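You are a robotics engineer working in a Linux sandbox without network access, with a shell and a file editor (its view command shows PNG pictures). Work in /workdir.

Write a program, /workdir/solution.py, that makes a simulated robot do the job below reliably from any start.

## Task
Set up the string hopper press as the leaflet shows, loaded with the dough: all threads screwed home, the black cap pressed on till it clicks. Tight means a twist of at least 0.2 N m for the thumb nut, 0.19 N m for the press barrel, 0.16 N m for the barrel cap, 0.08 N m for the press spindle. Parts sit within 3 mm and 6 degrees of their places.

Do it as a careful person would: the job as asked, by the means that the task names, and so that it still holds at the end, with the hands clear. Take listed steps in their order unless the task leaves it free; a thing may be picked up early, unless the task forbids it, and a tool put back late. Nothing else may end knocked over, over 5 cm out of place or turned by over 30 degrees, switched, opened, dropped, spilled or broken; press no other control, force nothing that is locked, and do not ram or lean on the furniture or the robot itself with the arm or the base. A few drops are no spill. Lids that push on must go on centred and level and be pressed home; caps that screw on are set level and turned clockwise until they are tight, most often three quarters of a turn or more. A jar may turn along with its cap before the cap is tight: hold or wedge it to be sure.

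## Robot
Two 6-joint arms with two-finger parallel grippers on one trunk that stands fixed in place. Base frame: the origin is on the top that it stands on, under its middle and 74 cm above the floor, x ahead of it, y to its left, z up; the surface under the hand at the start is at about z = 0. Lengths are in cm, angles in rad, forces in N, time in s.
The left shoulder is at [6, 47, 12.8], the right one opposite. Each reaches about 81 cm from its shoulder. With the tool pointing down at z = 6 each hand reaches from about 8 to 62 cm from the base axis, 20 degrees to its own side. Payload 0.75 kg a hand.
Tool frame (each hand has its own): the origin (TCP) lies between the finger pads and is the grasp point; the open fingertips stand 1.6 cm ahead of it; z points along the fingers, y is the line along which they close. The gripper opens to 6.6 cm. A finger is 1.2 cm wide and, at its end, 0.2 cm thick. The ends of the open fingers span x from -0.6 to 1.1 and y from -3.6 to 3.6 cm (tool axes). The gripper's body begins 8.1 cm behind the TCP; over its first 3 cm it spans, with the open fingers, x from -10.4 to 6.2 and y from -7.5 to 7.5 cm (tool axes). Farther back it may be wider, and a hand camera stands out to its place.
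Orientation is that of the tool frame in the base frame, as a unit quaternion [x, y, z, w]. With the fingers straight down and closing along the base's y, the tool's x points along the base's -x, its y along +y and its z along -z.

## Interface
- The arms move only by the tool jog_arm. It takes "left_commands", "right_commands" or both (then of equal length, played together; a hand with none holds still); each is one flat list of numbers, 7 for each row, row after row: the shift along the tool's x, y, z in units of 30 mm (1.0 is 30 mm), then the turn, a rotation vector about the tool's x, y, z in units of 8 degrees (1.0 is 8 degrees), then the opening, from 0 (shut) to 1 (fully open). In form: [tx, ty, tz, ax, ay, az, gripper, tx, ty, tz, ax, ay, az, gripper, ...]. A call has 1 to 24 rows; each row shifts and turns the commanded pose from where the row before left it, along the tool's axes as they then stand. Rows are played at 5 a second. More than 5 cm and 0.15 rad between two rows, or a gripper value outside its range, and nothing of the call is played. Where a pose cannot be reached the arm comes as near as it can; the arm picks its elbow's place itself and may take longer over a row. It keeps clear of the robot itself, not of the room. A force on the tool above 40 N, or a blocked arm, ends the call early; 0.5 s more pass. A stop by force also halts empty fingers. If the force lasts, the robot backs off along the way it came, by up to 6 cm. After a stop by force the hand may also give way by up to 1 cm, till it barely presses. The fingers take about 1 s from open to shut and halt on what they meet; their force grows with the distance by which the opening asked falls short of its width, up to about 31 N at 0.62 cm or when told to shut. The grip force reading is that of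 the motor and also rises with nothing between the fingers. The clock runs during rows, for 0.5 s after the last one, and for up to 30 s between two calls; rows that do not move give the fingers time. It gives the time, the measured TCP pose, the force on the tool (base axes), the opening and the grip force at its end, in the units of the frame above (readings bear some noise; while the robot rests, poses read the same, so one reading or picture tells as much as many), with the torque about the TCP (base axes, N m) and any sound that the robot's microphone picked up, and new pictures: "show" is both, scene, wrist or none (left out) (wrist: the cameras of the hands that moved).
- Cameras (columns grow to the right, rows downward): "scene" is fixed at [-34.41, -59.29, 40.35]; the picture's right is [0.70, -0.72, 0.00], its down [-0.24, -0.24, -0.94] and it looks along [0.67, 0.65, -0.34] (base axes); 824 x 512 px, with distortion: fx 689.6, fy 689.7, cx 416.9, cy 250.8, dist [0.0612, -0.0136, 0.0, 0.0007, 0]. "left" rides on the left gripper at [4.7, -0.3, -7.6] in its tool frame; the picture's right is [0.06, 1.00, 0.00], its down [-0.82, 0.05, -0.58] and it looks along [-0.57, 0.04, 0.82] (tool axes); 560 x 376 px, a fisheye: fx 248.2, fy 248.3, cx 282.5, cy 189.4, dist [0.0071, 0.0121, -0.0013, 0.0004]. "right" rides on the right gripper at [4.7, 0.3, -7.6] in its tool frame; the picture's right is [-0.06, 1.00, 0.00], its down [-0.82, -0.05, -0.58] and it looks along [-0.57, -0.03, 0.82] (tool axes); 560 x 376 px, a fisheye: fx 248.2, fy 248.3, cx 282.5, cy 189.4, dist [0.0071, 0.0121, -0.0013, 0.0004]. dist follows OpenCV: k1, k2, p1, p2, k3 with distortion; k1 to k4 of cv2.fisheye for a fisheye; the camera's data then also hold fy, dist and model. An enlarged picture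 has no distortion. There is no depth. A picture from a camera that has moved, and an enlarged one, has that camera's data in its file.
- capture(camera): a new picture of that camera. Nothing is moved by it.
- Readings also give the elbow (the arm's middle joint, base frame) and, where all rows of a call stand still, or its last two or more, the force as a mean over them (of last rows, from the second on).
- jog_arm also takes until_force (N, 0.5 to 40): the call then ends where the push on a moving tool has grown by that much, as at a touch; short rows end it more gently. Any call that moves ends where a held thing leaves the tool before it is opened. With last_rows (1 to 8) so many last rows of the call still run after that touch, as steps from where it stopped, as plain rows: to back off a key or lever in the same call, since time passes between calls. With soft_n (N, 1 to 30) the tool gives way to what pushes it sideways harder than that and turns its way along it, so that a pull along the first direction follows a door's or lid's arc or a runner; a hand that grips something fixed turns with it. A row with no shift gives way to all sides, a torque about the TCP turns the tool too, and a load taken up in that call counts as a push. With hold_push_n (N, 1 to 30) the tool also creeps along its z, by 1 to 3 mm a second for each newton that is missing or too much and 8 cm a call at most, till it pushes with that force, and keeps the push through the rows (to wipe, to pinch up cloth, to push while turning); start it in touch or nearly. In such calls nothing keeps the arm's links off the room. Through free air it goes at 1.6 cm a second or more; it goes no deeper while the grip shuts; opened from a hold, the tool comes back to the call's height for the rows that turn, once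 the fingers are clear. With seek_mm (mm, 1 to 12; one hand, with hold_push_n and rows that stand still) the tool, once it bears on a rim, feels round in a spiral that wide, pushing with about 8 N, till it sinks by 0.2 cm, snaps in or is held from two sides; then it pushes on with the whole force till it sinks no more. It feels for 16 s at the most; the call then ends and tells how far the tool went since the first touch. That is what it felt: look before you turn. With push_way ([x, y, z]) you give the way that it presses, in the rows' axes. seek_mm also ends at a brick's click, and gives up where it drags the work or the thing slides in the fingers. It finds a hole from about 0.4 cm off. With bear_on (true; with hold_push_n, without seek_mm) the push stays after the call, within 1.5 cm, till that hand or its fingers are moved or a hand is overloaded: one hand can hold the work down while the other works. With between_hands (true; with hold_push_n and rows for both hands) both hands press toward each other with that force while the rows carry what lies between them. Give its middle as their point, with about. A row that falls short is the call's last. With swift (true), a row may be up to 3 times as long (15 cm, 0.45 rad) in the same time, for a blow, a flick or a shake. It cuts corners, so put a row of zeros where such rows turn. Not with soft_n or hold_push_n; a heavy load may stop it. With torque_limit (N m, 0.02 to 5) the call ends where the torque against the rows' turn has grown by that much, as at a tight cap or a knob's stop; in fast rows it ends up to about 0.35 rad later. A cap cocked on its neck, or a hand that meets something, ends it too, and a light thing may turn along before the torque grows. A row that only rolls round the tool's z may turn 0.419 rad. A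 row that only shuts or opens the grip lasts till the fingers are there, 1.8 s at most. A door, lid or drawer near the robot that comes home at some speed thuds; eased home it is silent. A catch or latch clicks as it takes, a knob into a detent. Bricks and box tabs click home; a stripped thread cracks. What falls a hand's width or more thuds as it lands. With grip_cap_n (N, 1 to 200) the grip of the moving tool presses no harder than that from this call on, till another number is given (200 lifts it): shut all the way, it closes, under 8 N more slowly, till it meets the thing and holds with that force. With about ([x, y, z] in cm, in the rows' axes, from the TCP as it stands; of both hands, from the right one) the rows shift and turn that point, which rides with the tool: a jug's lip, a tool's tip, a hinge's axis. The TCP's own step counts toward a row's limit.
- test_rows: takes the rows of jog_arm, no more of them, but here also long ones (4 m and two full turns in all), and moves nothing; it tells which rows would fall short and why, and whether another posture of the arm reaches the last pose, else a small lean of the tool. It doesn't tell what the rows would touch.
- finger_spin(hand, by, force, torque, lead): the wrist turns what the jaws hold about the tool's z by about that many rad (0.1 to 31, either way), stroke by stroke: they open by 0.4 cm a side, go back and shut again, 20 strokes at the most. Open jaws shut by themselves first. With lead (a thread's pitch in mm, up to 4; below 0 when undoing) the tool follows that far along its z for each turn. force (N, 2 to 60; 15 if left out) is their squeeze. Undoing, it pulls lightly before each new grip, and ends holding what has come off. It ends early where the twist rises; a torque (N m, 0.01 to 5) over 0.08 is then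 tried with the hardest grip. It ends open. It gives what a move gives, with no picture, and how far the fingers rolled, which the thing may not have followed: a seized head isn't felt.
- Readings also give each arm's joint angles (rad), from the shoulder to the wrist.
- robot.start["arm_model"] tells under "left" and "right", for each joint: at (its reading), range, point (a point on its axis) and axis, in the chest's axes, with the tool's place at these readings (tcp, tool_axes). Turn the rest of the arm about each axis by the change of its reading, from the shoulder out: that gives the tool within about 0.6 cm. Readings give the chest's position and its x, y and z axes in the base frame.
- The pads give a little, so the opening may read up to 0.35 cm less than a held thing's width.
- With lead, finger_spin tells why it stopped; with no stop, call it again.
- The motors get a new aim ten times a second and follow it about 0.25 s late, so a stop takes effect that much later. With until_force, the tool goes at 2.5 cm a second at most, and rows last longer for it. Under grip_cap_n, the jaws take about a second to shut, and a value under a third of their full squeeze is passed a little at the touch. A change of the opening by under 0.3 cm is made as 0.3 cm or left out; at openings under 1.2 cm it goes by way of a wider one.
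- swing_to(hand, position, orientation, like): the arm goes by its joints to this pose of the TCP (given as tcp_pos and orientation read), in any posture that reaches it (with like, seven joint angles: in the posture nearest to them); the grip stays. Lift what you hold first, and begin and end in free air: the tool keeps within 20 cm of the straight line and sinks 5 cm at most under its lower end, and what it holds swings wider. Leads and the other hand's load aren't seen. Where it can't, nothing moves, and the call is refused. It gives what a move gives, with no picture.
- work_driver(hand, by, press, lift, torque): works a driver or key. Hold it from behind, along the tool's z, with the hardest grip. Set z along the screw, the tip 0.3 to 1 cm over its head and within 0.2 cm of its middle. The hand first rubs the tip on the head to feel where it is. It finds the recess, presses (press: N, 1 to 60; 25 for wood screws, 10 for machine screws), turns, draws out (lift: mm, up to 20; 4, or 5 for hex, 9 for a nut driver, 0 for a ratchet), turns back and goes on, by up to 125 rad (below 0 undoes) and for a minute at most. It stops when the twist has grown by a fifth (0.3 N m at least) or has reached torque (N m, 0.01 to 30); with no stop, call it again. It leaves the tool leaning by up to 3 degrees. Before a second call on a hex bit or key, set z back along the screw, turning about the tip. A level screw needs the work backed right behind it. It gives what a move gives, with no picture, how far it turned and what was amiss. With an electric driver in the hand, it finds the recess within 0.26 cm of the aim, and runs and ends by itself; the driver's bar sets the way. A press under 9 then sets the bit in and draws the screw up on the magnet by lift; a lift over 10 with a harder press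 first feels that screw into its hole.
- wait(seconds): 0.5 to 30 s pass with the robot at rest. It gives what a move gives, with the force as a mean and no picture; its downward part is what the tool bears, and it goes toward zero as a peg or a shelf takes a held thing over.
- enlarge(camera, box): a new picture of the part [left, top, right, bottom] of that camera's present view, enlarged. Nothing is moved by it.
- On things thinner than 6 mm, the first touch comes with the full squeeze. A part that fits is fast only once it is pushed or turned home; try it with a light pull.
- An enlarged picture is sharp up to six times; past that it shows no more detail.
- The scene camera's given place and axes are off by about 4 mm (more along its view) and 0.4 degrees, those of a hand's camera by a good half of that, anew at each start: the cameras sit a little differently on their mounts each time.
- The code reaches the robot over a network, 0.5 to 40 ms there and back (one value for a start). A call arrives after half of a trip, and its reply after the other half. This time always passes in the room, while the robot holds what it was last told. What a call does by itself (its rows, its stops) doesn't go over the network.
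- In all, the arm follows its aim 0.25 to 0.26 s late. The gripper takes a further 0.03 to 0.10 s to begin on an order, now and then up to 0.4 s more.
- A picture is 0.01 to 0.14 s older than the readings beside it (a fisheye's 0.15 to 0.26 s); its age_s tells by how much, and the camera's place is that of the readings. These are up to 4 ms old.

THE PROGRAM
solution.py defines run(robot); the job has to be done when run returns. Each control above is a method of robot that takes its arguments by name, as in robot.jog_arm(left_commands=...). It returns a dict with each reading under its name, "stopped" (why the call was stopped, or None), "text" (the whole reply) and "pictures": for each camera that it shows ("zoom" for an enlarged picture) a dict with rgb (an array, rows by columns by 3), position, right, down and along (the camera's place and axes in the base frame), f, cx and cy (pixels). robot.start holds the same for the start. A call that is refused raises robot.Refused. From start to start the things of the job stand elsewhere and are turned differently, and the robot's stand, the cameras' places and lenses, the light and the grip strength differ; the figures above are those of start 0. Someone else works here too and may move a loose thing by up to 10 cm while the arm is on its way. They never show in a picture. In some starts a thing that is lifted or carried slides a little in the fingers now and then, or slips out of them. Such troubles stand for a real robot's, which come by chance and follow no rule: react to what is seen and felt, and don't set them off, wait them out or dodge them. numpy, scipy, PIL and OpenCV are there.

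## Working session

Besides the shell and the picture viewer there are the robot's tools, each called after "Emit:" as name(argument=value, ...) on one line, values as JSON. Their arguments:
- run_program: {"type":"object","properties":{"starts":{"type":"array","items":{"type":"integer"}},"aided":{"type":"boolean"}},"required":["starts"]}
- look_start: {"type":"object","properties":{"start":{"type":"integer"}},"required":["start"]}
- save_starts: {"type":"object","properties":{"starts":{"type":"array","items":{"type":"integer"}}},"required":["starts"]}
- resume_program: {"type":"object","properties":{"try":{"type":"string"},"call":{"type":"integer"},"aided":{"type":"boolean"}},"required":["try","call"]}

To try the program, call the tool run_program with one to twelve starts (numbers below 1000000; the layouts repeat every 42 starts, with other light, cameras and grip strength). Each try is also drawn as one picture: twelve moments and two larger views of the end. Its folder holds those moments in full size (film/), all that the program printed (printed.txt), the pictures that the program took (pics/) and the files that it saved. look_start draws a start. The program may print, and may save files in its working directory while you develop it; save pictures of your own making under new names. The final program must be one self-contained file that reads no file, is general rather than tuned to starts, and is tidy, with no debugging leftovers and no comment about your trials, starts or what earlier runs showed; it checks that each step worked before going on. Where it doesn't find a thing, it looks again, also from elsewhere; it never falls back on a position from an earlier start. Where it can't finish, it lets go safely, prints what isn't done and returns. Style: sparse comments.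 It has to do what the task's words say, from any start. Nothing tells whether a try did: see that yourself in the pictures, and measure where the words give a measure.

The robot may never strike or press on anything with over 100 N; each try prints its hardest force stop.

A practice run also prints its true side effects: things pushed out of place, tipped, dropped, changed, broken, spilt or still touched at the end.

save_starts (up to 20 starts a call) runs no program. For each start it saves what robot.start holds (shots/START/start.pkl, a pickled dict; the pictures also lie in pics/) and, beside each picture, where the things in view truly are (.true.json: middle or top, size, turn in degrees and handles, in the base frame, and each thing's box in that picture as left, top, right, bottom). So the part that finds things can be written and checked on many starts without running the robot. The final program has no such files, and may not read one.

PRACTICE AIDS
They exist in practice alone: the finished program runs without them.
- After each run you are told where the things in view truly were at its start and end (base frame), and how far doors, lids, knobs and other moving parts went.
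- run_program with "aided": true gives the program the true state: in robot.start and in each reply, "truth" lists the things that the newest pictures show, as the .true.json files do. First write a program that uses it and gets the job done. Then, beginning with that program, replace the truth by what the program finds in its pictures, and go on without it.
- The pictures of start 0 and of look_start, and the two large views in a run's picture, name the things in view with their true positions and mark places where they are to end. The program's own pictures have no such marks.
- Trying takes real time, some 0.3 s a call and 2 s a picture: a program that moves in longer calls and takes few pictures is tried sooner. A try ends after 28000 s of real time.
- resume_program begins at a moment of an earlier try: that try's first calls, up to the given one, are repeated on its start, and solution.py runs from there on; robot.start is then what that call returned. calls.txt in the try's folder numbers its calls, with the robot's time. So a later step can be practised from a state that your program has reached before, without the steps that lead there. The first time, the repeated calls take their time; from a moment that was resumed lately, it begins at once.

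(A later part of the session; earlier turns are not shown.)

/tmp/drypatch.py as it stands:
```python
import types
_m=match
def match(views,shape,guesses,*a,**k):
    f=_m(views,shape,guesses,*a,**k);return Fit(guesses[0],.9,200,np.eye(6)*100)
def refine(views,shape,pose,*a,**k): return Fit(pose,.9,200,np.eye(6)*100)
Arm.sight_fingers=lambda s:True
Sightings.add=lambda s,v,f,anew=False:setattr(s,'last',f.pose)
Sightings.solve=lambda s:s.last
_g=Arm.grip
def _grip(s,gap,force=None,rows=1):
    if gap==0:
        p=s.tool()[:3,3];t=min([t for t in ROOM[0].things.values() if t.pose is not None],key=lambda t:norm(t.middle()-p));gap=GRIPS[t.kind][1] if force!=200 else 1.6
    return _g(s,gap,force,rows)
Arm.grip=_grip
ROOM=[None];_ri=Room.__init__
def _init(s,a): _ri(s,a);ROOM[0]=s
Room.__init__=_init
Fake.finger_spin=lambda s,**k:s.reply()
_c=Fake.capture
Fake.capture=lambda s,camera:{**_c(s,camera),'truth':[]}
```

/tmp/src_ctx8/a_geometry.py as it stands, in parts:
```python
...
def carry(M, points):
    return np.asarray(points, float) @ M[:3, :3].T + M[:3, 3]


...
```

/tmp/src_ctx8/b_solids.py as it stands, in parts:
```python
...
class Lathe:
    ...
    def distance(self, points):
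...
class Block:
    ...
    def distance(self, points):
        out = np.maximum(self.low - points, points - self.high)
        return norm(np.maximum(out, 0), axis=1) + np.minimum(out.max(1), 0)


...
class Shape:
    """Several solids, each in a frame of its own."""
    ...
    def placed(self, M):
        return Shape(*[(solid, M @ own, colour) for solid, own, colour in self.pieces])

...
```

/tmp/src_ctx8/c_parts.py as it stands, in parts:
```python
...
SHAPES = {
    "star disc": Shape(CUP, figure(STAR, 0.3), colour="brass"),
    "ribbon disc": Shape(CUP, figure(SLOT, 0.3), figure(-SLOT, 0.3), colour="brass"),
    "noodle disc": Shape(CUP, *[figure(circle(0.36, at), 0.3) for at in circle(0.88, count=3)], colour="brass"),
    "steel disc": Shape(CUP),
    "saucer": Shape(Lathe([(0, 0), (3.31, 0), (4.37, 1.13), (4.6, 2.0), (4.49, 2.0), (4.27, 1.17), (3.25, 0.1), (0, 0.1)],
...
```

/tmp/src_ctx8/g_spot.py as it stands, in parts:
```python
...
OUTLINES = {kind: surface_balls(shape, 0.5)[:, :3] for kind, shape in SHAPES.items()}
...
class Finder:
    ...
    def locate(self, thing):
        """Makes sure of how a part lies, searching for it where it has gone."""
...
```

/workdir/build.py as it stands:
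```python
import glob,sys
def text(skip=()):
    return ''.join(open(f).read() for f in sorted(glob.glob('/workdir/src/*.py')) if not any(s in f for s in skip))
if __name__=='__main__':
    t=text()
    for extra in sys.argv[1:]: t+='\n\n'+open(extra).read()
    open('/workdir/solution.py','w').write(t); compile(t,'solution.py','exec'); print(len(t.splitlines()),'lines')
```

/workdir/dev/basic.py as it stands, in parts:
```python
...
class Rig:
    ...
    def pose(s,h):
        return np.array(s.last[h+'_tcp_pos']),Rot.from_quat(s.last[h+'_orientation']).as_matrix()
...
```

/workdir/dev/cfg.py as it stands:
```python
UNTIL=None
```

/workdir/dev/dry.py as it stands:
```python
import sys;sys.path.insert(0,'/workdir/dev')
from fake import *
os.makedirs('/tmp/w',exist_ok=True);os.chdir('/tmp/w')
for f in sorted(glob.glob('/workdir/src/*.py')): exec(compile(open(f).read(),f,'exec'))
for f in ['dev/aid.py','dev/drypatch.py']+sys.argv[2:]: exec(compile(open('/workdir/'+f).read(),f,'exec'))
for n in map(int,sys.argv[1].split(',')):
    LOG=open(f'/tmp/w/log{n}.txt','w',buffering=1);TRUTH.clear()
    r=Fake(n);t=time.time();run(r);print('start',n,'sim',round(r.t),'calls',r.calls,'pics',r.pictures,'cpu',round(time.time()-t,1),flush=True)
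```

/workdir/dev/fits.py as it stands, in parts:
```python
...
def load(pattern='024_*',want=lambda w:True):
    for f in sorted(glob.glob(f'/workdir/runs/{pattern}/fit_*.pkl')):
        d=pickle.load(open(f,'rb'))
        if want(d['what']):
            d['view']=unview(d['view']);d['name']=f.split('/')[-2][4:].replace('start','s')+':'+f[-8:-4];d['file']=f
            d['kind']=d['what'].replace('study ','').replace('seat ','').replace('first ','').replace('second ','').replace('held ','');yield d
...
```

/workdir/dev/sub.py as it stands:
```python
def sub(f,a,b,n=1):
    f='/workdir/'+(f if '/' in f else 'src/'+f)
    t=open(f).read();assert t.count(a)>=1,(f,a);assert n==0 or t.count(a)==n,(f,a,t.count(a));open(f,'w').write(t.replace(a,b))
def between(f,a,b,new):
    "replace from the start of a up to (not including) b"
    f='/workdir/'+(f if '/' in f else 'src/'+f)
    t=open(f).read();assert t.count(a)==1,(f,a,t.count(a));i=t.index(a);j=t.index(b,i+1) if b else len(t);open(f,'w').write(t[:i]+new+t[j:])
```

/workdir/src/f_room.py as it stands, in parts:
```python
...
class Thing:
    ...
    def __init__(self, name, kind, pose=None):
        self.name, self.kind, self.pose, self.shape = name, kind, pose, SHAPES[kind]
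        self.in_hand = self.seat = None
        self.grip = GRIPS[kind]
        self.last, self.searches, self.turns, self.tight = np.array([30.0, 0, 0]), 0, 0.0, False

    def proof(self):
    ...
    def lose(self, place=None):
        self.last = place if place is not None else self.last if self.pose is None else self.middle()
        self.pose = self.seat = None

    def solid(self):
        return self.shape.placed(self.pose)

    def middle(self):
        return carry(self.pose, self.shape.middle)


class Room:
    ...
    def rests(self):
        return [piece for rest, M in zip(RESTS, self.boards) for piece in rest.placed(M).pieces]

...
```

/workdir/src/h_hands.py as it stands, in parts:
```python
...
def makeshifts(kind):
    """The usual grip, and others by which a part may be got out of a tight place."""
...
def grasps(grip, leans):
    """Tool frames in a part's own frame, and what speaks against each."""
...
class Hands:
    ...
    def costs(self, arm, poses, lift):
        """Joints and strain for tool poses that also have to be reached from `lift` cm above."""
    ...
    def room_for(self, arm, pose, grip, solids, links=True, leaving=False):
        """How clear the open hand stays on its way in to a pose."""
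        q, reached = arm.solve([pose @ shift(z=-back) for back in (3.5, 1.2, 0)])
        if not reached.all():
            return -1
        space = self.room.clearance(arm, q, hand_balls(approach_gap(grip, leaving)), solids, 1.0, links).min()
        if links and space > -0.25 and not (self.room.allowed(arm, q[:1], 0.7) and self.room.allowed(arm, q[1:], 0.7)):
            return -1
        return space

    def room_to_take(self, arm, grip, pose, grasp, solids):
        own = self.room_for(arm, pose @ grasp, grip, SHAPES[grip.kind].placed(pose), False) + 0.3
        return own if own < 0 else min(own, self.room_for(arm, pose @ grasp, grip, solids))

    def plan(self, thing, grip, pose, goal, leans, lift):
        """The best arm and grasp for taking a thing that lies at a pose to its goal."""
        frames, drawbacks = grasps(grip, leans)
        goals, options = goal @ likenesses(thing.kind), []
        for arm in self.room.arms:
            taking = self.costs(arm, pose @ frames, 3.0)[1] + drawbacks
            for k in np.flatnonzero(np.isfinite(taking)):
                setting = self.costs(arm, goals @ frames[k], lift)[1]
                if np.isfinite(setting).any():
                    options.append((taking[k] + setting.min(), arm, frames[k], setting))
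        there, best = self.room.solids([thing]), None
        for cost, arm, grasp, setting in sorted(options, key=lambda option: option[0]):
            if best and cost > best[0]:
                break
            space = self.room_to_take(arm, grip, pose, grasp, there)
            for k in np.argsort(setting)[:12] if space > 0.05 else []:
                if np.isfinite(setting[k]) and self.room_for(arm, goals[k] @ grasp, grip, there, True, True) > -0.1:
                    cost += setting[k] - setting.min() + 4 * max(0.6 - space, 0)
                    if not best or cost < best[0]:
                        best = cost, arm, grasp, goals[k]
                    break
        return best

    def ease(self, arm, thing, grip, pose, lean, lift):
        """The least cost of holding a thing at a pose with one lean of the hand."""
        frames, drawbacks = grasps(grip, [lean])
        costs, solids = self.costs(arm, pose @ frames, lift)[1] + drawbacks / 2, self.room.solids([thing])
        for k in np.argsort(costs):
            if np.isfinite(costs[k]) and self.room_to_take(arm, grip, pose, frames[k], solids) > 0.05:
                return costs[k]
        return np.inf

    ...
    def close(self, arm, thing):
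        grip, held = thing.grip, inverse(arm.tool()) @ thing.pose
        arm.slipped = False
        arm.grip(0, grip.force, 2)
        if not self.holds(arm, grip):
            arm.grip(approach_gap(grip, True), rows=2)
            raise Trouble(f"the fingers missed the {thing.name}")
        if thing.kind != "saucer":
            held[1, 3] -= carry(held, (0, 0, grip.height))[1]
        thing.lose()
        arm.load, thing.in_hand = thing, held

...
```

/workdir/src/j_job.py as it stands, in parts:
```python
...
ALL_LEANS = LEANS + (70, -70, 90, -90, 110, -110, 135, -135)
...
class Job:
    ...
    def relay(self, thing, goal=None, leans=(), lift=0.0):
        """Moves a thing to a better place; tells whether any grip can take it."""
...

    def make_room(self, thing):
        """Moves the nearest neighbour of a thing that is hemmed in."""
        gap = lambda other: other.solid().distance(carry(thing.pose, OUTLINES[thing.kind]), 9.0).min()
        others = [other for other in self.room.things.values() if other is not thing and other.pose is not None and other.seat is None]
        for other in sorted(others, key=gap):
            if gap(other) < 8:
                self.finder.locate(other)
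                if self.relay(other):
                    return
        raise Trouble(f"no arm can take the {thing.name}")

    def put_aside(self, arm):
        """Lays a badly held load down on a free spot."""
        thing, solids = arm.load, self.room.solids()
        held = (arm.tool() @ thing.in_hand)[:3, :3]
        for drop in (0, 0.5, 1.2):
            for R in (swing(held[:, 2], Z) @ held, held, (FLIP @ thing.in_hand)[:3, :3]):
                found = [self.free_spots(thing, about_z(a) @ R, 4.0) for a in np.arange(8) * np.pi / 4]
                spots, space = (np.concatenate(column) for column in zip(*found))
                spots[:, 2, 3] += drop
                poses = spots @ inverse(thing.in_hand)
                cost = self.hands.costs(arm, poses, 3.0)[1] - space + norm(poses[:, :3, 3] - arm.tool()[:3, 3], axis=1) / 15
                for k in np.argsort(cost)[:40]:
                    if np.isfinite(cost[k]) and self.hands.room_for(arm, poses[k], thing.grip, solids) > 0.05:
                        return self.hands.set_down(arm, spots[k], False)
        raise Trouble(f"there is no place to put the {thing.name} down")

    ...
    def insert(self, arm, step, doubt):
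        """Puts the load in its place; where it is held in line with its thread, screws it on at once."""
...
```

```bash
cd /workdir && cat > dev/why15.py <<'EOF'
_mr=Job.make_room
def _make(s,thing):
    hands=s.hands;room=s.room
    print(thing.name,thing.middle(),thing.pose[:3,2],'anchor',room.anchor[:2,3])
    R=Shape(*room.rests());P=carry(thing.pose,OUTLINES[thing.kind]);print('rest dist',R.distance(P,9.).min(),'lowest',P[:,2].min())
    for o in room.things.values():
        if o is not thing and o.pose is not None and o.seat is None: print('  ',o.name,o.middle(),o.solid().distance(P,9.).min())
    solids=room.solids([thing])
    for grip in makeshifts(thing.kind):
        for arm in s.arms:
            out=[]
            for lean in ALL_LEANS:
                fr,dr=grasps(grip,[lean])
                if not len(fr): continue
                c=hands.costs(arm,thing.pose@fr,3.0)[1]
                ks=np.flatnonzero(np.isfinite(c))
                if len(ks): out.append((lean,len(ks),round(max(hands.room_to_take(arm,grip,thing.pose,fr[k],solids) for k in ks),2)))
            print(grip[1:],arm.hand,out)
    raise SystemExit
Job.make_room=_make
EOF
python dev/dry.py 15 dev/why15.py; python - <<'EOF'
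import json
for f in ['/workdir/shots/15/pics/000_scene.true.json','/workdir/shots/15/pics/000_right.true.json']:
    try:
        for t in json.load(open(f)):
            if 'spindle' in t['name'] or 'wheel' in t['name'] or 'stand' in t['name']: print(t)
    except Exception as e: print(e)
EOF
grep -n "spindle" runs/027_start15/log.txt | head -12
```

```text
spindle [ 42.  -28.7   2.2] [-0.58  0.8   0.16] anchor [-5.  0.]
rest dist -1.0290657901474134 lowest 0.8797510834437577
   wheel [ 27.6 -14.4   1.7] 9.0
   black cap [ 41.  -35.7   1.7] 3.429658225449792
(5.07, 5.07, 2.76, 0.7, 31, 1.3, False) left []
(5.07, 5.07, 2.76, 0.7, 31, 1.3, False) right [(15, 2, np.float64(-1.15)), (-15, 2, np.float64(-3.1)), (30, 12, np.float64(-0.47)), (-30, 14, np.float64(-0.96)), (45, 14, np.float64(-0.39)), (-45, 14, np.float64(-0.53)), (55, 14, np.float64(-0.33)), (-55, 14, np.float64(-0.43)), (70, 13, np.float64(-0.21)), (-70, 14, np.float64(-0.25)), (90, 14, np.float64(-0.26)), (-90, 14, np.float64(-0.22)), (110, 13, np.float64(-0.49)), (-110, 13, np.float64(-0.36)), (135, 10, np.float64(-0.01)), (-135, 8, np.float64(-0.49))]
(3.2, 3.2, 1.35, 0.405, 31, 1.3, False) left []
(3.2, 3.2, 1.35, 0.405, 31, 1.3, False) right [(15, 2, np.float64(-1.49)), (-15, 2, np.float64(-3.36)), (30, 12, np.float64(-0.67)), (-30, 14, np.float64(-0.82)), (45, 14, np.float64(-0.59)), (-45, 14, np.float64(-0.7)), (55, 14, np.float64(-0.53)), (-55, 14, np.float64(-0.61)), (70, 12, np.float64(-0.43)), (-70, 12, np.float64(-0.46)), (90, 14, -0.7), (-90, 14, -0.7), (110, 12, np.float64(-0.81)), (-110, 12, np.float64(-0.81)), (135, 10, np.float64(-0.1)), (-135, 8, np.float64(-0.95))]
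(2.0, 2.0, 1.35, 0.405, 31, 1.3, False) left []
(2.0, 2.0, 1.35, 0.405, 31, 1.3, False) right [(15, 2, np.float64(-1.71)), (-15, 2, np.float64(-3.54)), (30, 12, np.float64(-0.72)), (-30, 14, np.float64(-0.82)), (45, 14, np.float64(-0.61)), (-45, 14, np.float64(-0.78)), (55, 14, np.float64(-0.53)), (-55, 14, np.float64(-0.77)), (70, 12, np.float64(-0.49)), (-70, 12, np.float64(-0.64)), (90, 14, np.float64(-0.61)), (-90, 14, -0.7), (110, 12, np.float64(-0.5)), (-110, 12, np.float64(-0.5)), (135, 10, np.float64(-0.1)), (-135, 8, np.float64(-0.33))]
(5.07, 5.07, 2.76, 0.7, 31, 0.55, False) left []
(5.07, 5.07, 2.76, 0.7, 31, 0.55, False) right [(15, 2, np.float64(-1.01)), (-15, 2, np.float64(-3.1)), (30, 12, np.float64(-0.32)), (-30, 14, np.float64(-0.92)), (45, 14, np.float64(-0.26)), (-45, 14, np.float64(-0.36)), (55, 14, np.float64(-0.2)), (-55, 14, np.float64(-0.28)), (70, 13, np.float64(-0.11)), (-70, 14, np.float64(-0.13)), (90, 14, np.float64(-0.45)), (-90, 14, np.float64(-0.4)), (110, 13, np.float64(-0.67)), (-110, 13, np.float64(-0.55)), (135, 10, np.float64(-0.01)), (-135, 8, np.float64(-0.67))]
(3.2, 3.2, 1.35, 0.405, 31, 0.55, False) left []
(3.2, 3.2, 1.35, 0.405, 31, 0.55, False) right [(15, 2, np.float64(-0.06)), (-15, 2, np.float64(-3.36)), (30, 12, np.float64(-0.05)), (-30, 14, np.float64(-0.08)), (45, 14, np.float64(-0.85)), (-45, 14, np.float64(-0.06)), (55, 14, np.float64(-0.79)), (-55, 14, np.float64(-0.02)), (70, 12, np.float64(-0.69)), (-70, 12, np.float64(-0.72)), (90, 14, -0.7), (-90, 14, -0.7), (110, 12, np.float64(-0.74)), (-110, 12, np.float64(-0.74)), (135, 10, np.float64(-0.1)), (-135, 8, np.float64(-0.74))]
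(2.0, 2.0, 1.35, 0.405, 31, 0.55, False) left []
(2.0, 2.0, 1.35, 0.405, 31, 0.55, False) right [(15, 2, np.float64(-0.06)), (-15, 2, np.float64(-3.54)), (30, 12, np.float64(-0.75)), (-30, 14, np.float64(-0.8)), (45, 14, np.float64(-0.61)), (-45, 14, np.float64(-0.69)), (55, 14, np.float64(-0.51)), (-55, 14, np.float64(-0.59)), (70, 12, np.float64(-0.34)), (-70, 12, np.float64(-0.52)), (90, 14, np.float64(-0.37)), (-90, 14, np.float64(-0.53)), (110, 12, np.float64(-0.26)), (-110, 12, np.float64(-0.36)), (135, 10, np.float64(-0.1)), (-135, 8, np.float64(-0.14))]
string indices must be integers, not 'str'
string indices must be integers, not 'str'
30:  186 #150 found spindle 1.06 [ 42. -29.   2.] ERR [-0.3  -0.27  0.27] tilt 82/81
445: 1456 #1498 ===== spindle
446: 1456 #1498 SAVED spindle tests 394 cpu 123 rss 403
447: 1470 #1506 study spindle r 0.58 n429 [-0.03  0.19 -0.07] [ 1.5 -2.3 -1.4] ERR [-0.25 -0.09  0.3 ] tilt 81/81
448: 1482 #1511 spindle r 0.49 n215 [-0.1   0.06 -0.11] [-0.4  1.6 -0.2] ERR [-0.32 -0.03  0.17] tilt 81/81
450: 1493 #1521 held spindle r 0.40 n123 [ 0.05 -0.   -0.03] [-0.2  0.4 -1.9] 
451: 1493 #1521 held spindle r 0.47 n123 [ 0.06  0.02 -0.06] [-3.9  0.2  3.9] 
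454: 1498 #1532 held spindle r 0.52 n114 [ 0.01 -0.01  0.  ] [ 0.1 -0.1 -0.1] 
455: 1498 #1532 held spindle r 0.52 n114 [ 0.02 -0.01  0.  ] [ 0.2  0.2 -0.2] 
456: 1508 #1542 held spindle r 0.55 n114 [0.01 0.   0.  ] [0.  0.2 0. ] 
457: 1508 #1542 held spindle r 0.54 n114 [0.01 0.01 0.  ] [-0.   0.2  0. ] 
461: 1515 #1549 seat spindle r 0.46 n188 [ 0.06 -0.06  0.02] [-0.6 -0.3  0.3] ERR [-0.07  0.05 -0.02] tilt 1/0 dyaw -3
```

```bash
cd /workdir && python - <<'EOF'
import sys;sys.path.insert(0,'dev')
from sub import *
between('src/j_job.py','    def make_room(self, thing):','    def put_aside','''    def make_room(self, thing):
        """Moves the nearest neighbour of a thing that is hemmed in; with none to move, the fingers may brush past."""
        gap = lambda other: other.solid().distance(carry(thing.pose, OUTLINES[thing.kind]), 9.0).min()
        others = [other for other in self.room.things.values() if other is not thing and other.pose is not None and other.seat is None]
        for other in sorted(others, key=gap):
            if gap(other) < 4 and not other.shifted:
                other.shifted = True
                self.finder.locate(other)
                if self.relay(other):
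                    return
        thing.leeway = min(thing.leeway + 0.2, 0.6)

''')
sub('src/f_room.py','''        self.last, self.searches, self.turns, self.tight = np.array([30.0, 0, 0]), 0, 0.0, False
''','''        self.last, self.searches, self.leeway, self.shifted = np.array([30.0, 0, 0]), 0, 0.0, False
        self.turns, self.tight = 0.0, False
''')
sub('src/h_hands.py','''    def room_to_take(self, arm, grip, pose, grasp, solids):
        own = self.room_for(arm, pose @ grasp, grip, SHAPES[grip.kind].placed(pose), False) + 0.3
        return own if own < 0 else min(own, self.room_for(arm, pose @ grasp, grip, solids))
''','''    def room_to_take(self, arm, thing, grip, pose, grasp, solids):
        own = self.room_for(arm, pose @ grasp, grip, thing.shape.placed(pose), False) + 0.3
        return own if own < 0 else min(own, self.room_for(arm, pose @ grasp, grip, solids) + thing.leeway)
''')
sub('src/h_hands.py','space = self.room_to_take(arm, grip, pose, grasp, there)','space = self.room_to_take(arm, thing, grip, pose, grasp, there)')
sub('src/h_hands.py','self.room_to_take(arm, grip, pose, frames[k], solids) > 0.05','self.room_to_take(arm, thing, grip, pose, frames[k], solids) > 0.05')
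sub('src/h_hands.py','''        if links and space > -0.25 and not''','''        if links and space > -0.6 and not''')
sub('src/h_hands.py','''        thing.lose()
        arm.load, thing.in_hand = thing, held''','''        thing.lose()
        arm.load, thing.in_hand, thing.leeway = thing, held, 0.0''')
EOF
cat dev/sub.py; sed -n '/def make_room/,/def put_aside/p' src/j_job.py; python dev/dry.py 15; grep -A8 "== spindle" /tmp/w/log15.txt | cut -c1-150; echo "RESUME=('027_start20','spindle')" > /tmp/r20.py; cp /tmp/r20.py dev/r20.py; ls shots
```

```text
def sub(f,a,b,n=1):
    f='/workdir/'+(f if '/' in f else 'src/'+f)
    t=open(f).read();assert t.count(a)>=1,(f,a);assert n==0 or t.count(a)==n,(f,a,t.count(a));open(f,'w').write(t.replace(a,b))
def between(f,a,b,new):
    "replace from the start of a up to (not including) b"
    f='/workdir/'+(f if '/' in f else 'src/'+f)
    t=open(f).read();assert t.count(a)==1,(f,a,t.count(a));i=t.index(a);j=t.index(b,i+1) if b else len(t);open(f,'w').write(t[:i]+new+t[j:])
    def make_room(self, thing):
        """Moves the nearest neighbour of a thing that is hemmed in; with none to move, the fingers may brush past."""
        gap = lambda other: other.solid().distance(carry(thing.pose, OUTLINES[thing.kind]), 9.0).min()
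        others = [other for other in self.room.things.values() if other is not thing and other.pose is not None and other.seat is None]
        for other in sorted(others, key=gap):
            if gap(other) < 4 and not other.shifted:
                other.shifted = True
                self.finder.locate(other)
                if self.relay(other):
                    return
        thing.leeway = min(thing.leeway + 0.2, 0.6)

    def put_aside(self, arm):
start 15 sim 1159 calls 1110 pics 202 cpu 15.4
  858 #877 ===== spindle
  858 #877 SAVED spindle tests 237 cpu 6 rss 132
  896 #898 relay r [ 40. -40.   0.] [0. 0. 1.] black cap (0.8, 0.8, 2.0, 0.45, 31, 1.3, False)
  953 #941 relay r [ 30.04 -33.54   1.52] [-0.49  0.85  0.17] spindle (5.07, 5.07, 2.76, 0.7, 31, 0.55, False)
 1049 #1028 ===== wheel
 1049 #1028 SAVED wheel tests 238 cpu 15 rss 193
 1107 #1070 ===== black cap
 1107 #1070 SAVED black cap tests 238 cpu 15 rss 193
 1155 #1109 DONE
0
1
10
11
12
13
14
15
16
17
18
19
2
3
4
5
6
7
8
9
```

```bash
cd /workdir && python dev/dry.py 0 dev/r20.py; cut -c1-150 /tmp/w/log0.txt | head -20; python build.py dev/aid.py dev/cfg.py
```

```text
start 0 sim 251 calls 202 pics 41 cpu 3.6
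    0 #1589 ===== spindle
    0 #1589 SAVED spindle tests None cpu 0 rss 98
   21 #1604 relay r [ 46.04 -21.54   1.52] [-0.49  0.85  0.17] spindle (3.2, 3.2, 1.35, 0.405, 31, 1.3, False)
  131 #1702 ===== wheel
  131 #1702 SAVED wheel tests 10 cpu 3 rss 132
  191 #1748 ===== black cap
  191 #1748 SAVED black cap tests 10 cpu 3 rss 132
  243 #1789 DONE
2663 lines
```

Emit:
run_program(starts=[1,20,22,23,24,25,26,27], aided=true)

```text
start 1: the program ran to its end; ended at 1912 s after 1800 calls; force stops 0; side effects: none; picture: runs/028_start1/film.png
truly, at the start (base frame, cm): press base middle [35.8, -4.1, 4.5], turned -97.0 degrees; steel saucer middle [28.7, 37.9, 1.9], turned -122.0 degrees; press bridge middle [46.0, 27.5, 2.6], turned -90.0 degrees; steel disc middle [33.5, -45.3, 1.4], turned -25.0 degrees; star disc middle [9.0, 21.7, 0.6], turned -31.0 degrees; ribbon disc middle [13.5, 31.7, 0.6], turned -40.0 degrees; noodle disc middle [27.3, 14.4, 1.5], turned -69.0 degrees; dough roll middle [15.9, -35.9, 1.6], turned 88.0 degrees; press piston middle [24.5, -44.8, 2.3], turned -167.0 degrees; hand wheel middle [47.1, -33.5, 1.7], turned -175.0 degrees; thumb nut middle [34.6, 22.1, 1.8], turned 117.0 degrees; thumb nut middle [43.4, 13.1, 1.8], turned -167.0 degrees; press barrel middle [39.1, -23.1, 3.6], turned 157.0 degrees; barrel cap middle [20.6, -23.1, 2.6], turned 145.0 degrees; press spindle middle [21.2, -30.8, 2.2], turned -106.0 degrees; wheel cap middle [28.0, -23.4, 1.7], turned 62.0 degrees
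truly, at the end (base frame, cm): press base middle [17.2, -1.8, 4.5], turned -111.0 degrees; steel saucer middle [19.4, -2.7, 3.2], turned -65.0 degrees; press bridge middle [19.5, -2.6, 7.7], turned -111.0 degrees; star disc middle [13.8, 6.7, 2.8], turned -51.0 degrees; ribbon disc middle [11.4, 0.5, 2.8], turned 69.0 degrees; noodle disc middle [9.1, -5.8, 2.8], turned 9.0 degrees; hand wheel middle [19.5, -2.6, 22.5], turned -12.0 degrees; thumb nut middle [22.1, 4.1, 8.4], turned 167.0 degrees; thumb nut middle [16.9, -9.4, 8.4], turned 179.0 degrees; press barrel middle [19.5, -2.6, 11.8], turned -67.0 degrees; barrel cap middle [19.5, -2.6, 16.5], turned -61.0 degrees; press spindle middle [19.5, -2.6, 20.1], turned -100.0 degrees; wheel cap middle [19.5, -2.6, 24.1], turned -18.0 degrees; barrel board middle [35.5, -31.5, 1.7], turned -90.0 degrees; bridge board middle [35.5, 24.0, 1.0], turned -90.0 degrees

start 20: the program ran to its end; ended at 2268 s after 2065 calls; force stops 0; side effects: none; picture: runs/028_start20/film.png
truly, at the start (base frame, cm): press base middle [35.6, 6.6, 4.5], turned 7.0 degrees; steel saucer middle [33.7, 48.9, 1.7], turned -78.0 degrees; press bridge middle [46.0, 37.5, 2.6], turned -90.0 degrees; steel disc middle [24.2, -8.9, 1.5], turned 84.0 degrees; star disc middle [4.0, 27.0, 0.6], turned 62.0 degrees; ribbon disc middle [22.3, 45.0, 1.5], turned -60.0 degrees; noodle disc middle [15.7, 23.0, 0.6], turned -155.0 degrees; dough roll middle [24.9, -19.0, 3.3], turned 146.0 degrees; press piston middle [19.0, -34.0, 2.0], turned 127.0 degrees; hand wheel middle [30.0, -29.3, 1.7], turned -107.0 degrees; thumb nut middle [38.3, 32.5, 1.8], turned 155.0 degrees; thumb nut middle [41.6, 24.4, 1.8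], turned -52.0 degrees; press barrel middle [43.8, -11.7, 5.2], turned 93.0 degrees; barrel cap middle [44.2, -20.5, 2.6], turned 93.0 degrees; press spindle middle [48.0, -26.4, 2.3], turned 122.0 degrees; wheel cap middle [41.1, -28.7, 1.7], turned -177.0 degrees
truly, at the end (base frame, cm): press base middle [17.1, 3.2, 4.5], turned 22.0 degrees; steel saucer middle [16.3, 5.3, 3.2], turned 102.0 degrees; press bridge middle [16.2, 5.4, 7.7], turned -158.0 degrees; star disc middle [13.2, -5.0, 2.8], turned 21.0 degrees; ribbon disc middle [19.4, -2.7, 2.8], turned -159.0 degrees; noodle disc middle [25.5, -0.1, 2.8], turned 141.0 degrees; hand wheel middle [16.3, 5.5, 22.5], turned 29.0 degrees; thumb nut middle [9.5, 2.7, 8.4], turned -131.0 degrees; thumb nut middle [22.9, 8.0, 8.4], turned 33.0 degrees; press barrel middle [16.2, 5.4, 11.8], turned 129.0 degrees; barrel cap middle [16.2, 5.4, 16.5], turned 124.0 degrees; press spindle middle [16.2, 5.4, 20.1], turned -152.0 degrees; wheel cap middle [16.2, 5.4, 24.1], turned -88.0 degrees; bridge board middle [35.5, 34.0, 1.0], turned -90.0 degrees; barrel board middle [34.5, -21.0, 1.7], turned -87.0 degrees; press leaflet middle [62.7, 13.9, 13.3], turned -88.0 degrees

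start 22: the program ran to its end; ended at 2185 s after 1953 calls; force stops 0; side effects: none; picture: runs/028_start22/film.png
truly, at the start (base frame, cm): press base middle [39.2, 7.0, 4.5], turned -176.0 degrees; steel saucer middle [34.5, 42.0, 1.9], turned -90.0 degrees; press bridge middle [46.0, 37.5, 2.6], turned -90.0 degrees; steel disc middle [21.5, -11.0, 1.5], turned -154.0 degrees; star disc middle [22.2, 44.4, 1.5], turned 85.0 degrees; ribbon disc middle [19.3, 32.4, 1.1], turned -23.0 degrees; noodle disc middle [20.2, 23.4, 1.4], turned -87.0 degrees; dough roll middle [35.6, -38.9, 1.6], turned 179.0 degrees; press piston middle [21.9, -32.2, 2.3], turned 32.0 degrees; hand wheel middle [35.9, -13.5, 1.7], turned -99.0 degrees; thumb nut middle [35.6, 34.5, 1.8], turned -171.0 degrees; thumb nut middle [45.8, 23.7, 1.8], turned 15.0 degrees; press barrel middle [28.5, -22.9, 3.6], turned 98.0 degrees; barrel cap middle [51.4, -26.7, 2.4], turned 105.0 degrees; press spindle middle [14.4, -23.9, 1.3], turned 29.0 degrees; wheel cap middle [43.4, -18.3, 1.7], turned 103.0 degrees
truly, at the end (base frame, cm): press base middle [19.0, 2.8, 4.5], turned 179.0 degrees; steel saucer middle [19.1, 0.5, 3.2], turned -13.0 degrees; press bridge middle [18.9, 0.5, 7.7], turned 178.0 degrees; star disc middle [25.7, 8.9, 2.8], turned 58.0 degrees; ribbon disc middle [19.1, 9.1, 2.8], turned -1.0 degrees; noodle disc middle [12.6, 9.3, 2.8], turned -62.0 degrees; hand wheel middle [18.9, 0.5, 22.5], turned 79.0 degrees; thumb nut middle [26.1, 0.3, 8.4], turned -116.0 degrees; thumb nut middle [11.8, 0.6, 8.4], turned 118.0 degrees; press barrel middle [18.9, 0.5, 11.8], turned 130.0 degrees; barrel cap middle [18.9, 0.5, 16.5], turned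 124.0 degrees; press spindle middle [18.9, 0.5, 20.1], turned -12.0 degrees; wheel cap middle [18.9, 0.5, 24.1], turned 158.0 degrees; bridge board middle [35.5, 34.0, 1.0], turned -90.0 degrees; barrel board middle [35.5, -21.5, 1.7], turned -90.0 degrees; press leaflet middle [63.1, 10.8, 13.3], turned -91.0 degrees

start 23: the program ran to its end; ended at 1856 s after 1763 calls; force stops 0; side effects: none; picture: runs/028_start23/film.png
truly, at the start (base frame, cm): press base middle [33.6, -4.1, 4.5], turned -85.0 degrees; steel saucer middle [34.5, 32.0, 1.9], turned -90.0 degrees; press bridge middle [46.0, 27.5, 2.6], turned -90.0 degrees; steel disc middle [23.5, -37.0, 1.5], turned 167.0 degrees; star disc middle [14.7, 34.9, 0.6], turned -13.0 degrees; ribbon disc middle [9.3, 12.2, 0.6], turned -113.0 degrees; noodle disc middle [27.3, 14.3, 1.5], turned 132.0 degrees; dough roll middle [31.0, -41.4, 3.3], turned -77.0 degrees; press piston middle [21.5, -44.6, 2.3], turned 96.0 degrees; hand wheel middle [32.9, -29.4, 1.7], turned 20.0 degrees; thumb nut middle [36.2, 20.5, 1.8], turned 57.0 degrees; thumb nut middle [48.4, 8.4, 1.4], turned 2.0 degrees; press barrel middle [43.6, -22.9, 5.2], turned 89.0 degrees; barrel cap middle [47.0, -33.7, 2.6], turned -100.0 degrees; press spindle middle [47.4, -39.1, 2.2], turned 77.0 degrees; wheel cap middle [37.6, -43.8, 1.7], turned 36.0 degrees
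truly, at the end (base frame, cm): press base middle [18.6, -2.8, 4.5], turned -110.0 degrees; steel saucer middle [20.7, -3.6, 3.2], turned -17.0 degrees; press bridge middle [20.9, -3.7, 7.7], turned -110.0 degrees; star disc middle [15.0, 5.4, 2.8], turned 70.0 degrees; ribbon disc middle [12.7, -0.9, 2.8], turned 70.0 degrees; noodle disc middle [10.6, -7.1, 2.8], turned 130.0 degrees; hand wheel middle [20.8, -3.7, 22.5], turned 39.0 degrees; thumb nut middle [23.3, 3.1, 8.4], turned 149.0 degrees; thumb nut middle [18.5, -10.4, 8.4], turned -87.0 degrees; press barrel middle [20.9, -3.7, 11.8], turned -96.0 degrees; barrel cap middle [20.9, -3.7, 16.5], turned 108.0 degrees; press spindle middle [20.9, -3.7, 20.1], turned -54.0 degrees; wheel cap middle [20.9, -3.7, 24.1], turned -30.0 degrees; barrel board middle [33.7, -31.6, 1.7], turned -91.0 degrees; bridge board middle [35.5, 24.0, 1.0], turned -90.0 degrees

start 24: the program ran to its end; ended at 2129 s after 1946 calls; force stops 0; side effects: none; picture: runs/028_start24/film.png
truly, at the start (base frame, cm): press base middle [35.3, 5.7, 4.5], turned -177.0 degrees; steel saucer middle [36.1, 43.2, 1.9], turned -88.0 degrees; press bridge middle [46.0, 37.5, 2.6], turned -90.0 degrees; steel disc middle [20.2, -15.8, 1.4], turned -142.0 degrees; star disc middle [17.5, 31.5, 0.6], turned -131.0 degrees; ribbon disc middle [19.1, 23.0, 1.1], turned 86.0 degrees; noodle disc middle [21.2, 44.7, 1.5], turned 179.0 degrees; dough roll middle [28.0, -24.3, 3.3], turned 38.0 degrees; press piston middle [29.2, -32.7, 2.3], turned -59.0 degrees; hand wheel middle [35.2, -16.5, 1.7], turned -90.0 degrees; thumb nut middle [29.9, 29.1, 1.8], turned 119.0 degrees; thumb nut middle [29.9, 22.1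, 1.8], turned -45.0 degrees; press barrel middle [45.3, -12.7, 5.2], turned 90.0 degrees; barrel cap middle [48.7, -23.5, 2.6], turned -66.0 degrees; press spindle middle [49.1, -33.8, 2.1], turned 7.0 degrees; wheel cap middle [36.9, -30.6, 1.7], turned 151.0 degrees
truly, at the end (base frame, cm): press base middle [18.7, 5.0, 4.5], turned 173.0 degrees; steel saucer middle [18.5, 2.4, 3.2], turned -24.0 degrees; press bridge middle [18.3, 2.7, 7.7], turned 173.0 degrees; star disc middle [26.0, 10.4, 2.8], turned -67.0 degrees; ribbon disc middle [19.5, 11.2, 2.8], turned 173.0 degrees; noodle disc middle [12.8, 12.0, 2.8], turned 174.0 degrees; hand wheel middle [18.3, 2.7, 22.5], turned 148.0 degrees; thumb nut middle [11.3, 3.4, 8.4], turned -120.0 degrees; thumb nut middle [25.6, 1.8, 8.4], turned 0.0 degrees; press barrel middle [18.3, 2.7, 11.8], turned 129.0 degrees; barrel cap middle [18.3, 2.7, 16.5], turned -36.0 degrees; press spindle middle [18.3, 2.7, 20.1], turned -37.0 degrees; wheel cap middle [18.3, 2.7, 24.1], turned -165.0 degrees; bridge board middle [35.5, 34.0, 1.0], turned -90.0 degrees; barrel board middle [35.5, -21.3, 1.7], turned -90.0 degrees; press leaflet middle [62.7, 12.6, 13.3], turned -88.0 degrees

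start 25: the program ran to its end; ended at 1984 s after 1696 calls; force stops 0; side effects: none; picture: runs/028_start25/film.png
truly, at the start (base frame, cm): press base middle [40.0, -4.9, 4.5], turned -91.0 degrees; steel saucer middle [30.7, 26.1, 1.9], turned 13.0 degrees; press bridge middle [46.0, 27.5, 2.6], turned -90.0 degrees; steel disc middle [25.5, -22.7, 1.5], turned -90.0 degrees; star disc middle [24.5, 15.1, 1.5], turned -110.0 degrees; ribbon disc middle [11.4, 15.1, 0.6], turned -158.0 degrees; noodle disc middle [5.4, 28.0, 0.6], turned 26.0 degrees; dough roll middle [22.9, -33.5, 3.3], turned -89.0 degrees; press piston middle [23.2, -41.3, 2.3], turned 108.0 degrees; hand wheel middle [35.0, -22.1, 1.7], turned -176.0 degrees; thumb nut middle [39.9, 22.6, 1.8], turned 27.0 degrees; thumb nut middle [36.0, 10.2, 1.8], turned 46.0 degrees; press barrel middle [46.1, -26.6, 3.6], turned -28.0 degrees; barrel cap middle [35.2, -42.5, 2.6], turned -88.0 degrees; press spindle middle [45.5, -44.1, 2.2], turned 173.0 degrees; wheel cap middle [19.4, -17.5, 1.0], turned 100.0 degrees
truly, at the end (base frame, cm): press base middle [17.4, -2.9, 4.5], turned -111.0 degrees; steel saucer middle [19.7, -3.8, 3.2], turned 157.0 degrees; press bridge middle [19.7, -3.8, 7.7], turned -111.0 degrees; star disc middle [13.8, 5.5, 2.8], turned -111.0 degrees; ribbon disc middle [11.6, -0.6, 2.8], turned -110.0 degrees; noodle disc middle [9.3, -6.7, 2.8], turned 130.0 degrees; hand wheel middle [19.7, -3.8, 22.5], turned -104.0 degrees; thumb nut middle [17.1, -10.4, 8.4], turned 58.0 degrees; thumb nut middle [22.2, 3.0, 8.4], turned 149.0 degrees; press barrel middle [19.7, -3.8, 11.8], turned -16.0 degrees; barrel cap middle [19.7, -3.8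, 16.5], turned -171.0 degrees; press spindle middle [19.7, -3.8, 20.1], turned 162.0 degrees; wheel cap middle [19.7, -3.8, 24.1], turned 73.0 degrees; barrel board middle [35.5, -31.5, 1.7], turned -90.0 degrees; bridge board middle [35.5, 24.0, 1.0], turned -90.0 degrees

start 26: the program ran to its end; ended at 2004 s after 1821 calls; force stops 0; side effects: none; picture: runs/028_start26/film.png
truly, at the start (base frame, cm): press base middle [34.2, -4.0, 4.5], turned -80.0 degrees; steel saucer middle [34.5, 32.0, 1.9], turned -90.0 degrees; press bridge middle [46.0, 27.5, 2.6], turned -90.0 degrees; steel disc middle [25.6, -45.6, 1.2], turned 34.0 degrees; star disc middle [11.7, 33.7, 0.6], turned -133.0 degrees; ribbon disc middle [15.4, 14.3, 0.6], turned 73.0 degrees; noodle disc middle [24.7, 31.7, 1.5], turned -125.0 degrees; dough roll middle [24.5, -39.0, 3.3], turned -81.0 degrees; press piston middle [50.5, -42.1, 2.1], turned 117.0 degrees; hand wheel middle [34.9, -26.6, 1.7], turned -92.0 degrees; thumb nut middle [36.7, 23.3, 1.8], turned -95.0 degrees; thumb nut middle [48.9, 2.6, 0.9], turned 18.0 degrees; press barrel middle [45.1, -23.2, 5.2], turned 88.0 degrees; barrel cap middle [44.9, -32.0, 2.6], turned 88.0 degrees; press spindle middle [26.4, -29.4, 2.2], turned -123.0 degrees; wheel cap middle [31.4, -40.4, 1.7], turned -31.0 degrees
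truly, at the end (base frame, cm): press base middle [17.6, -1.8, 4.5], turned -110.0 degrees; steel saucer middle [20.0, -2.7, 3.2], turned -21.0 degrees; press bridge middle [19.9, -2.7, 7.7], turned -110.0 degrees; steel disc middle [19.9, -2.8, 8.4], turned -166.0 degrees; star disc middle [14.0, 6.6, 2.8], turned 10.0 degrees; ribbon disc middle [11.9, 0.2, 2.8], turned 70.0 degrees; noodle disc middle [9.6, -5.9, 2.8], turned -110.0 degrees; dough roll middle [19.9, -2.8, 10.6], turned -141.0 degrees; hand wheel middle [19.9, -2.7, 22.5], turned 159.0 degrees; thumb nut middle [22.3, 4.2, 8.4], turned -29.0 degrees; thumb nut middle [17.4, -9.4, 8.4], turned -25.0 degrees; press barrel middle [19.9, -2.7, 11.8], turned -83.0 degrees; barrel cap middle [19.9, -2.7, 16.5], turned -75.0 degrees; press spindle middle [19.9, -2.7, 20.1], turned -24.0 degrees; wheel cap middle [19.9, -2.7, 24.1], turned -113.0 degrees; barrel board middle [35.1, -31.6, 1.7], turned -92.0 degrees

start 27: the program ran to its end; ended at 2701 s after 2274 calls; force stops 0; side effects: none; picture: runs/028_start27/film.png
truly, at the start (base frame, cm): press base middle [38.5, 1.5, 4.5], turned -93.0 degrees; steel saucer middle [34.7, 43.5, 1.7], turned 71.0 degrees; press bridge middle [45.3, 31.7, 2.6], turned -92.0 degrees; steel disc middle [19.6, -17.7, 1.5], turned 6.0 degrees; star disc middle [18.4, 38.4, 1.0], turned -117.0 degrees; ribbon disc middle [24.9, 32.1, 1.5], turned 19.0 degrees; noodle disc middle [14.4, 16.9, 0.6], turned -165.0 degrees; dough roll middle [30.6, -33.8, 3.3], turned -123.0 degrees; press piston middle [21.3, -38.2, 2.3], turned -52.0 degrees; hand wheel middle [33.6, -21.3, 1.7], turned -89.0 degrees; thumb nut middle [38.1, 28.4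, 1.8], turned -132.0 degrees; thumb nut middle [47.0, 17.4, 1.8], turned -174.0 degrees; press barrel middle [43.6, -17.3, 5.2], turned 91.0 degrees; barrel cap middle [38.4, -31.3, 2.6], turned -163.0 degrees; press spindle middle [22.4, -31.6, 2.2], turned 156.0 degrees; wheel cap middle [48.8, -35.3, 1.7], turned -38.0 degrees
truly, at the end (base frame, cm): press base middle [16.8, 1.5, 4.5], turned -73.0 degrees; steel saucer middle [19.1, 2.1, 3.2], turned -166.0 degrees; press bridge middle [19.2, 2.3, 7.7], turned 108.0 degrees; steel disc middle [19.2, 2.4, 8.4], turned 66.0 degrees; star disc middle [9.0, 6.1, 2.8], turned -132.0 degrees; ribbon disc middle [11.0, -0.2, 2.8], turned -72.0 degrees; noodle disc middle [12.8, -6.5, 2.8], turned -73.0 degrees; dough roll middle [30.6, -33.9, 3.3], turned -123.0 degrees; press piston middle [21.3, -38.3, 2.3], turned -51.0 degrees; hand wheel middle [33.6, -21.3, 1.7], turned -89.0 degrees; thumb nut middle [17.0, 9.1, 8.4], turned 93.0 degrees; thumb nut middle [21.3, -4.6, 8.4], turned 169.0 degrees; press barrel middle [41.8, -16.6, 5.2], turned 100.0 degrees; barrel cap middle [38.4, -31.3, 2.6], turned -162.0 degrees; press spindle middle [23.1, -29.3, 2.2], turned 81.0 degrees; wheel cap middle [48.8, -35.4, 1.7], turned -38.0 degrees
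crash
```

```bash
cd /workdir; for s in 1 20 22 23 24 25 26 27; do echo "== $s"; grep -E "TROUBLE|relay|GAVE|DONE|not held|!!.*(left the|force|block|far as|thud|crack)" runs/028_start$s/log.txt | cut -c1-150 | head -40; done
```

```text
== 1
  871 #876 relay l [36.  0.  0.] [0. 0. 1.] second nut (1.2, 1.2, 2.75, 0.85, 31, 1.3, False)
 1907 #1799 DONE
== 20
  716 #632 TROUBLE the saucer does not sit right
 1856 #1746 relay r [ 46.04 -21.54   1.52] [-0.49  0.85  0.17] spindle (3.2, 3.2, 1.35, 0.405, 31, 1.3, False)
 1877 #1760   !! stopped in row 4 (right hand): the held thing left the tool; the commanded pose is now the []
 1877 #1760 TROUBLE the right arm was stopped: stopped in row 4 (right hand): the held thing left the tool; the commanded pose is 
 1877 #1761 not held: gap 0.0
 2262 #2064 DONE
== 22
  563 #463   !! stopped in row 9 (left hand): the held thing left the tool; the commanded pose is now the  []
  563 #463 TROUBLE the left arm was stopped: stopped in row 9 (left hand): the held thing left the tool; the commanded pose is no
  563 #464 not held: gap 0.0
  694 #549 relay l [46. 10.  0.] [0. 0. 1.] second nut (1.2, 1.2, 2.75, 0.85, 31, 1.3, False)
 1374 #1229 TROUBLE the barrel has slid in the fingers
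 1412 #1272 TROUBLE the barrel has slid in the fingers
 2179 #1952 DONE
== 23
  820 #847 relay r [38. -2.  0.] [0. 0. 1.] second nut (1.2, 1.2, 2.75, 0.85, 31, 1.3, False)
 1850 #1762 DONE
== 24
  558 #486 TROUBLE the saucer does not sit right
 1165 #1133 TROUBLE the steel disc does not sit right
 2123 #1945 DONE
== 25
  850 #765 relay l [36.  0.  0.] [0. 0. 1.] second nut (1.2, 1.2, 2.75, 0.85, 31, 1.3, False)
 1978 #1695 DONE
== 26
  986 #948 relay l [40. -2.  0.] [0. 0. 1.] second nut (1.2, 1.2, 2.75, 0.85, 31, 1.3, False)
 1998 #1820 DONE
== 27
  586 #615   !! stopped in row 11 (left hand): the held thing left the tool; the commanded pose is now the []
  586 #615 TROUBLE the left arm was stopped: stopped in row 11 (left hand): the held thing left the tool; the commanded pose is n
  586 #616 not held: gap 0.0
  927 #889 relay l [46.  18.   0.9] [0. 0. 1.] second nut (1.2, 1.2, 2.75, 0.85, 31, 1.3, False)
 1353 #1373   !! stopped in row 6 (right hand): the held thing left the tool; the commanded pose is now the []
 1353 #1373 TROUBLE the right arm was stopped: stopped in row 6 (right hand): the held thing left the tool; the commanded pose is 
 1353 #1374 not held: gap 0.0
 1806 #1666 not held: gap 4.76
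 1808 #1667 TROUBLE the fingers missed the steel disc
 1843 #1690 not held: gap 0.0
 1845 #1691 TROUBLE the fingers missed the steel disc
 2341 #2023 TROUBLE the steel disc is nowhere to be seen
```

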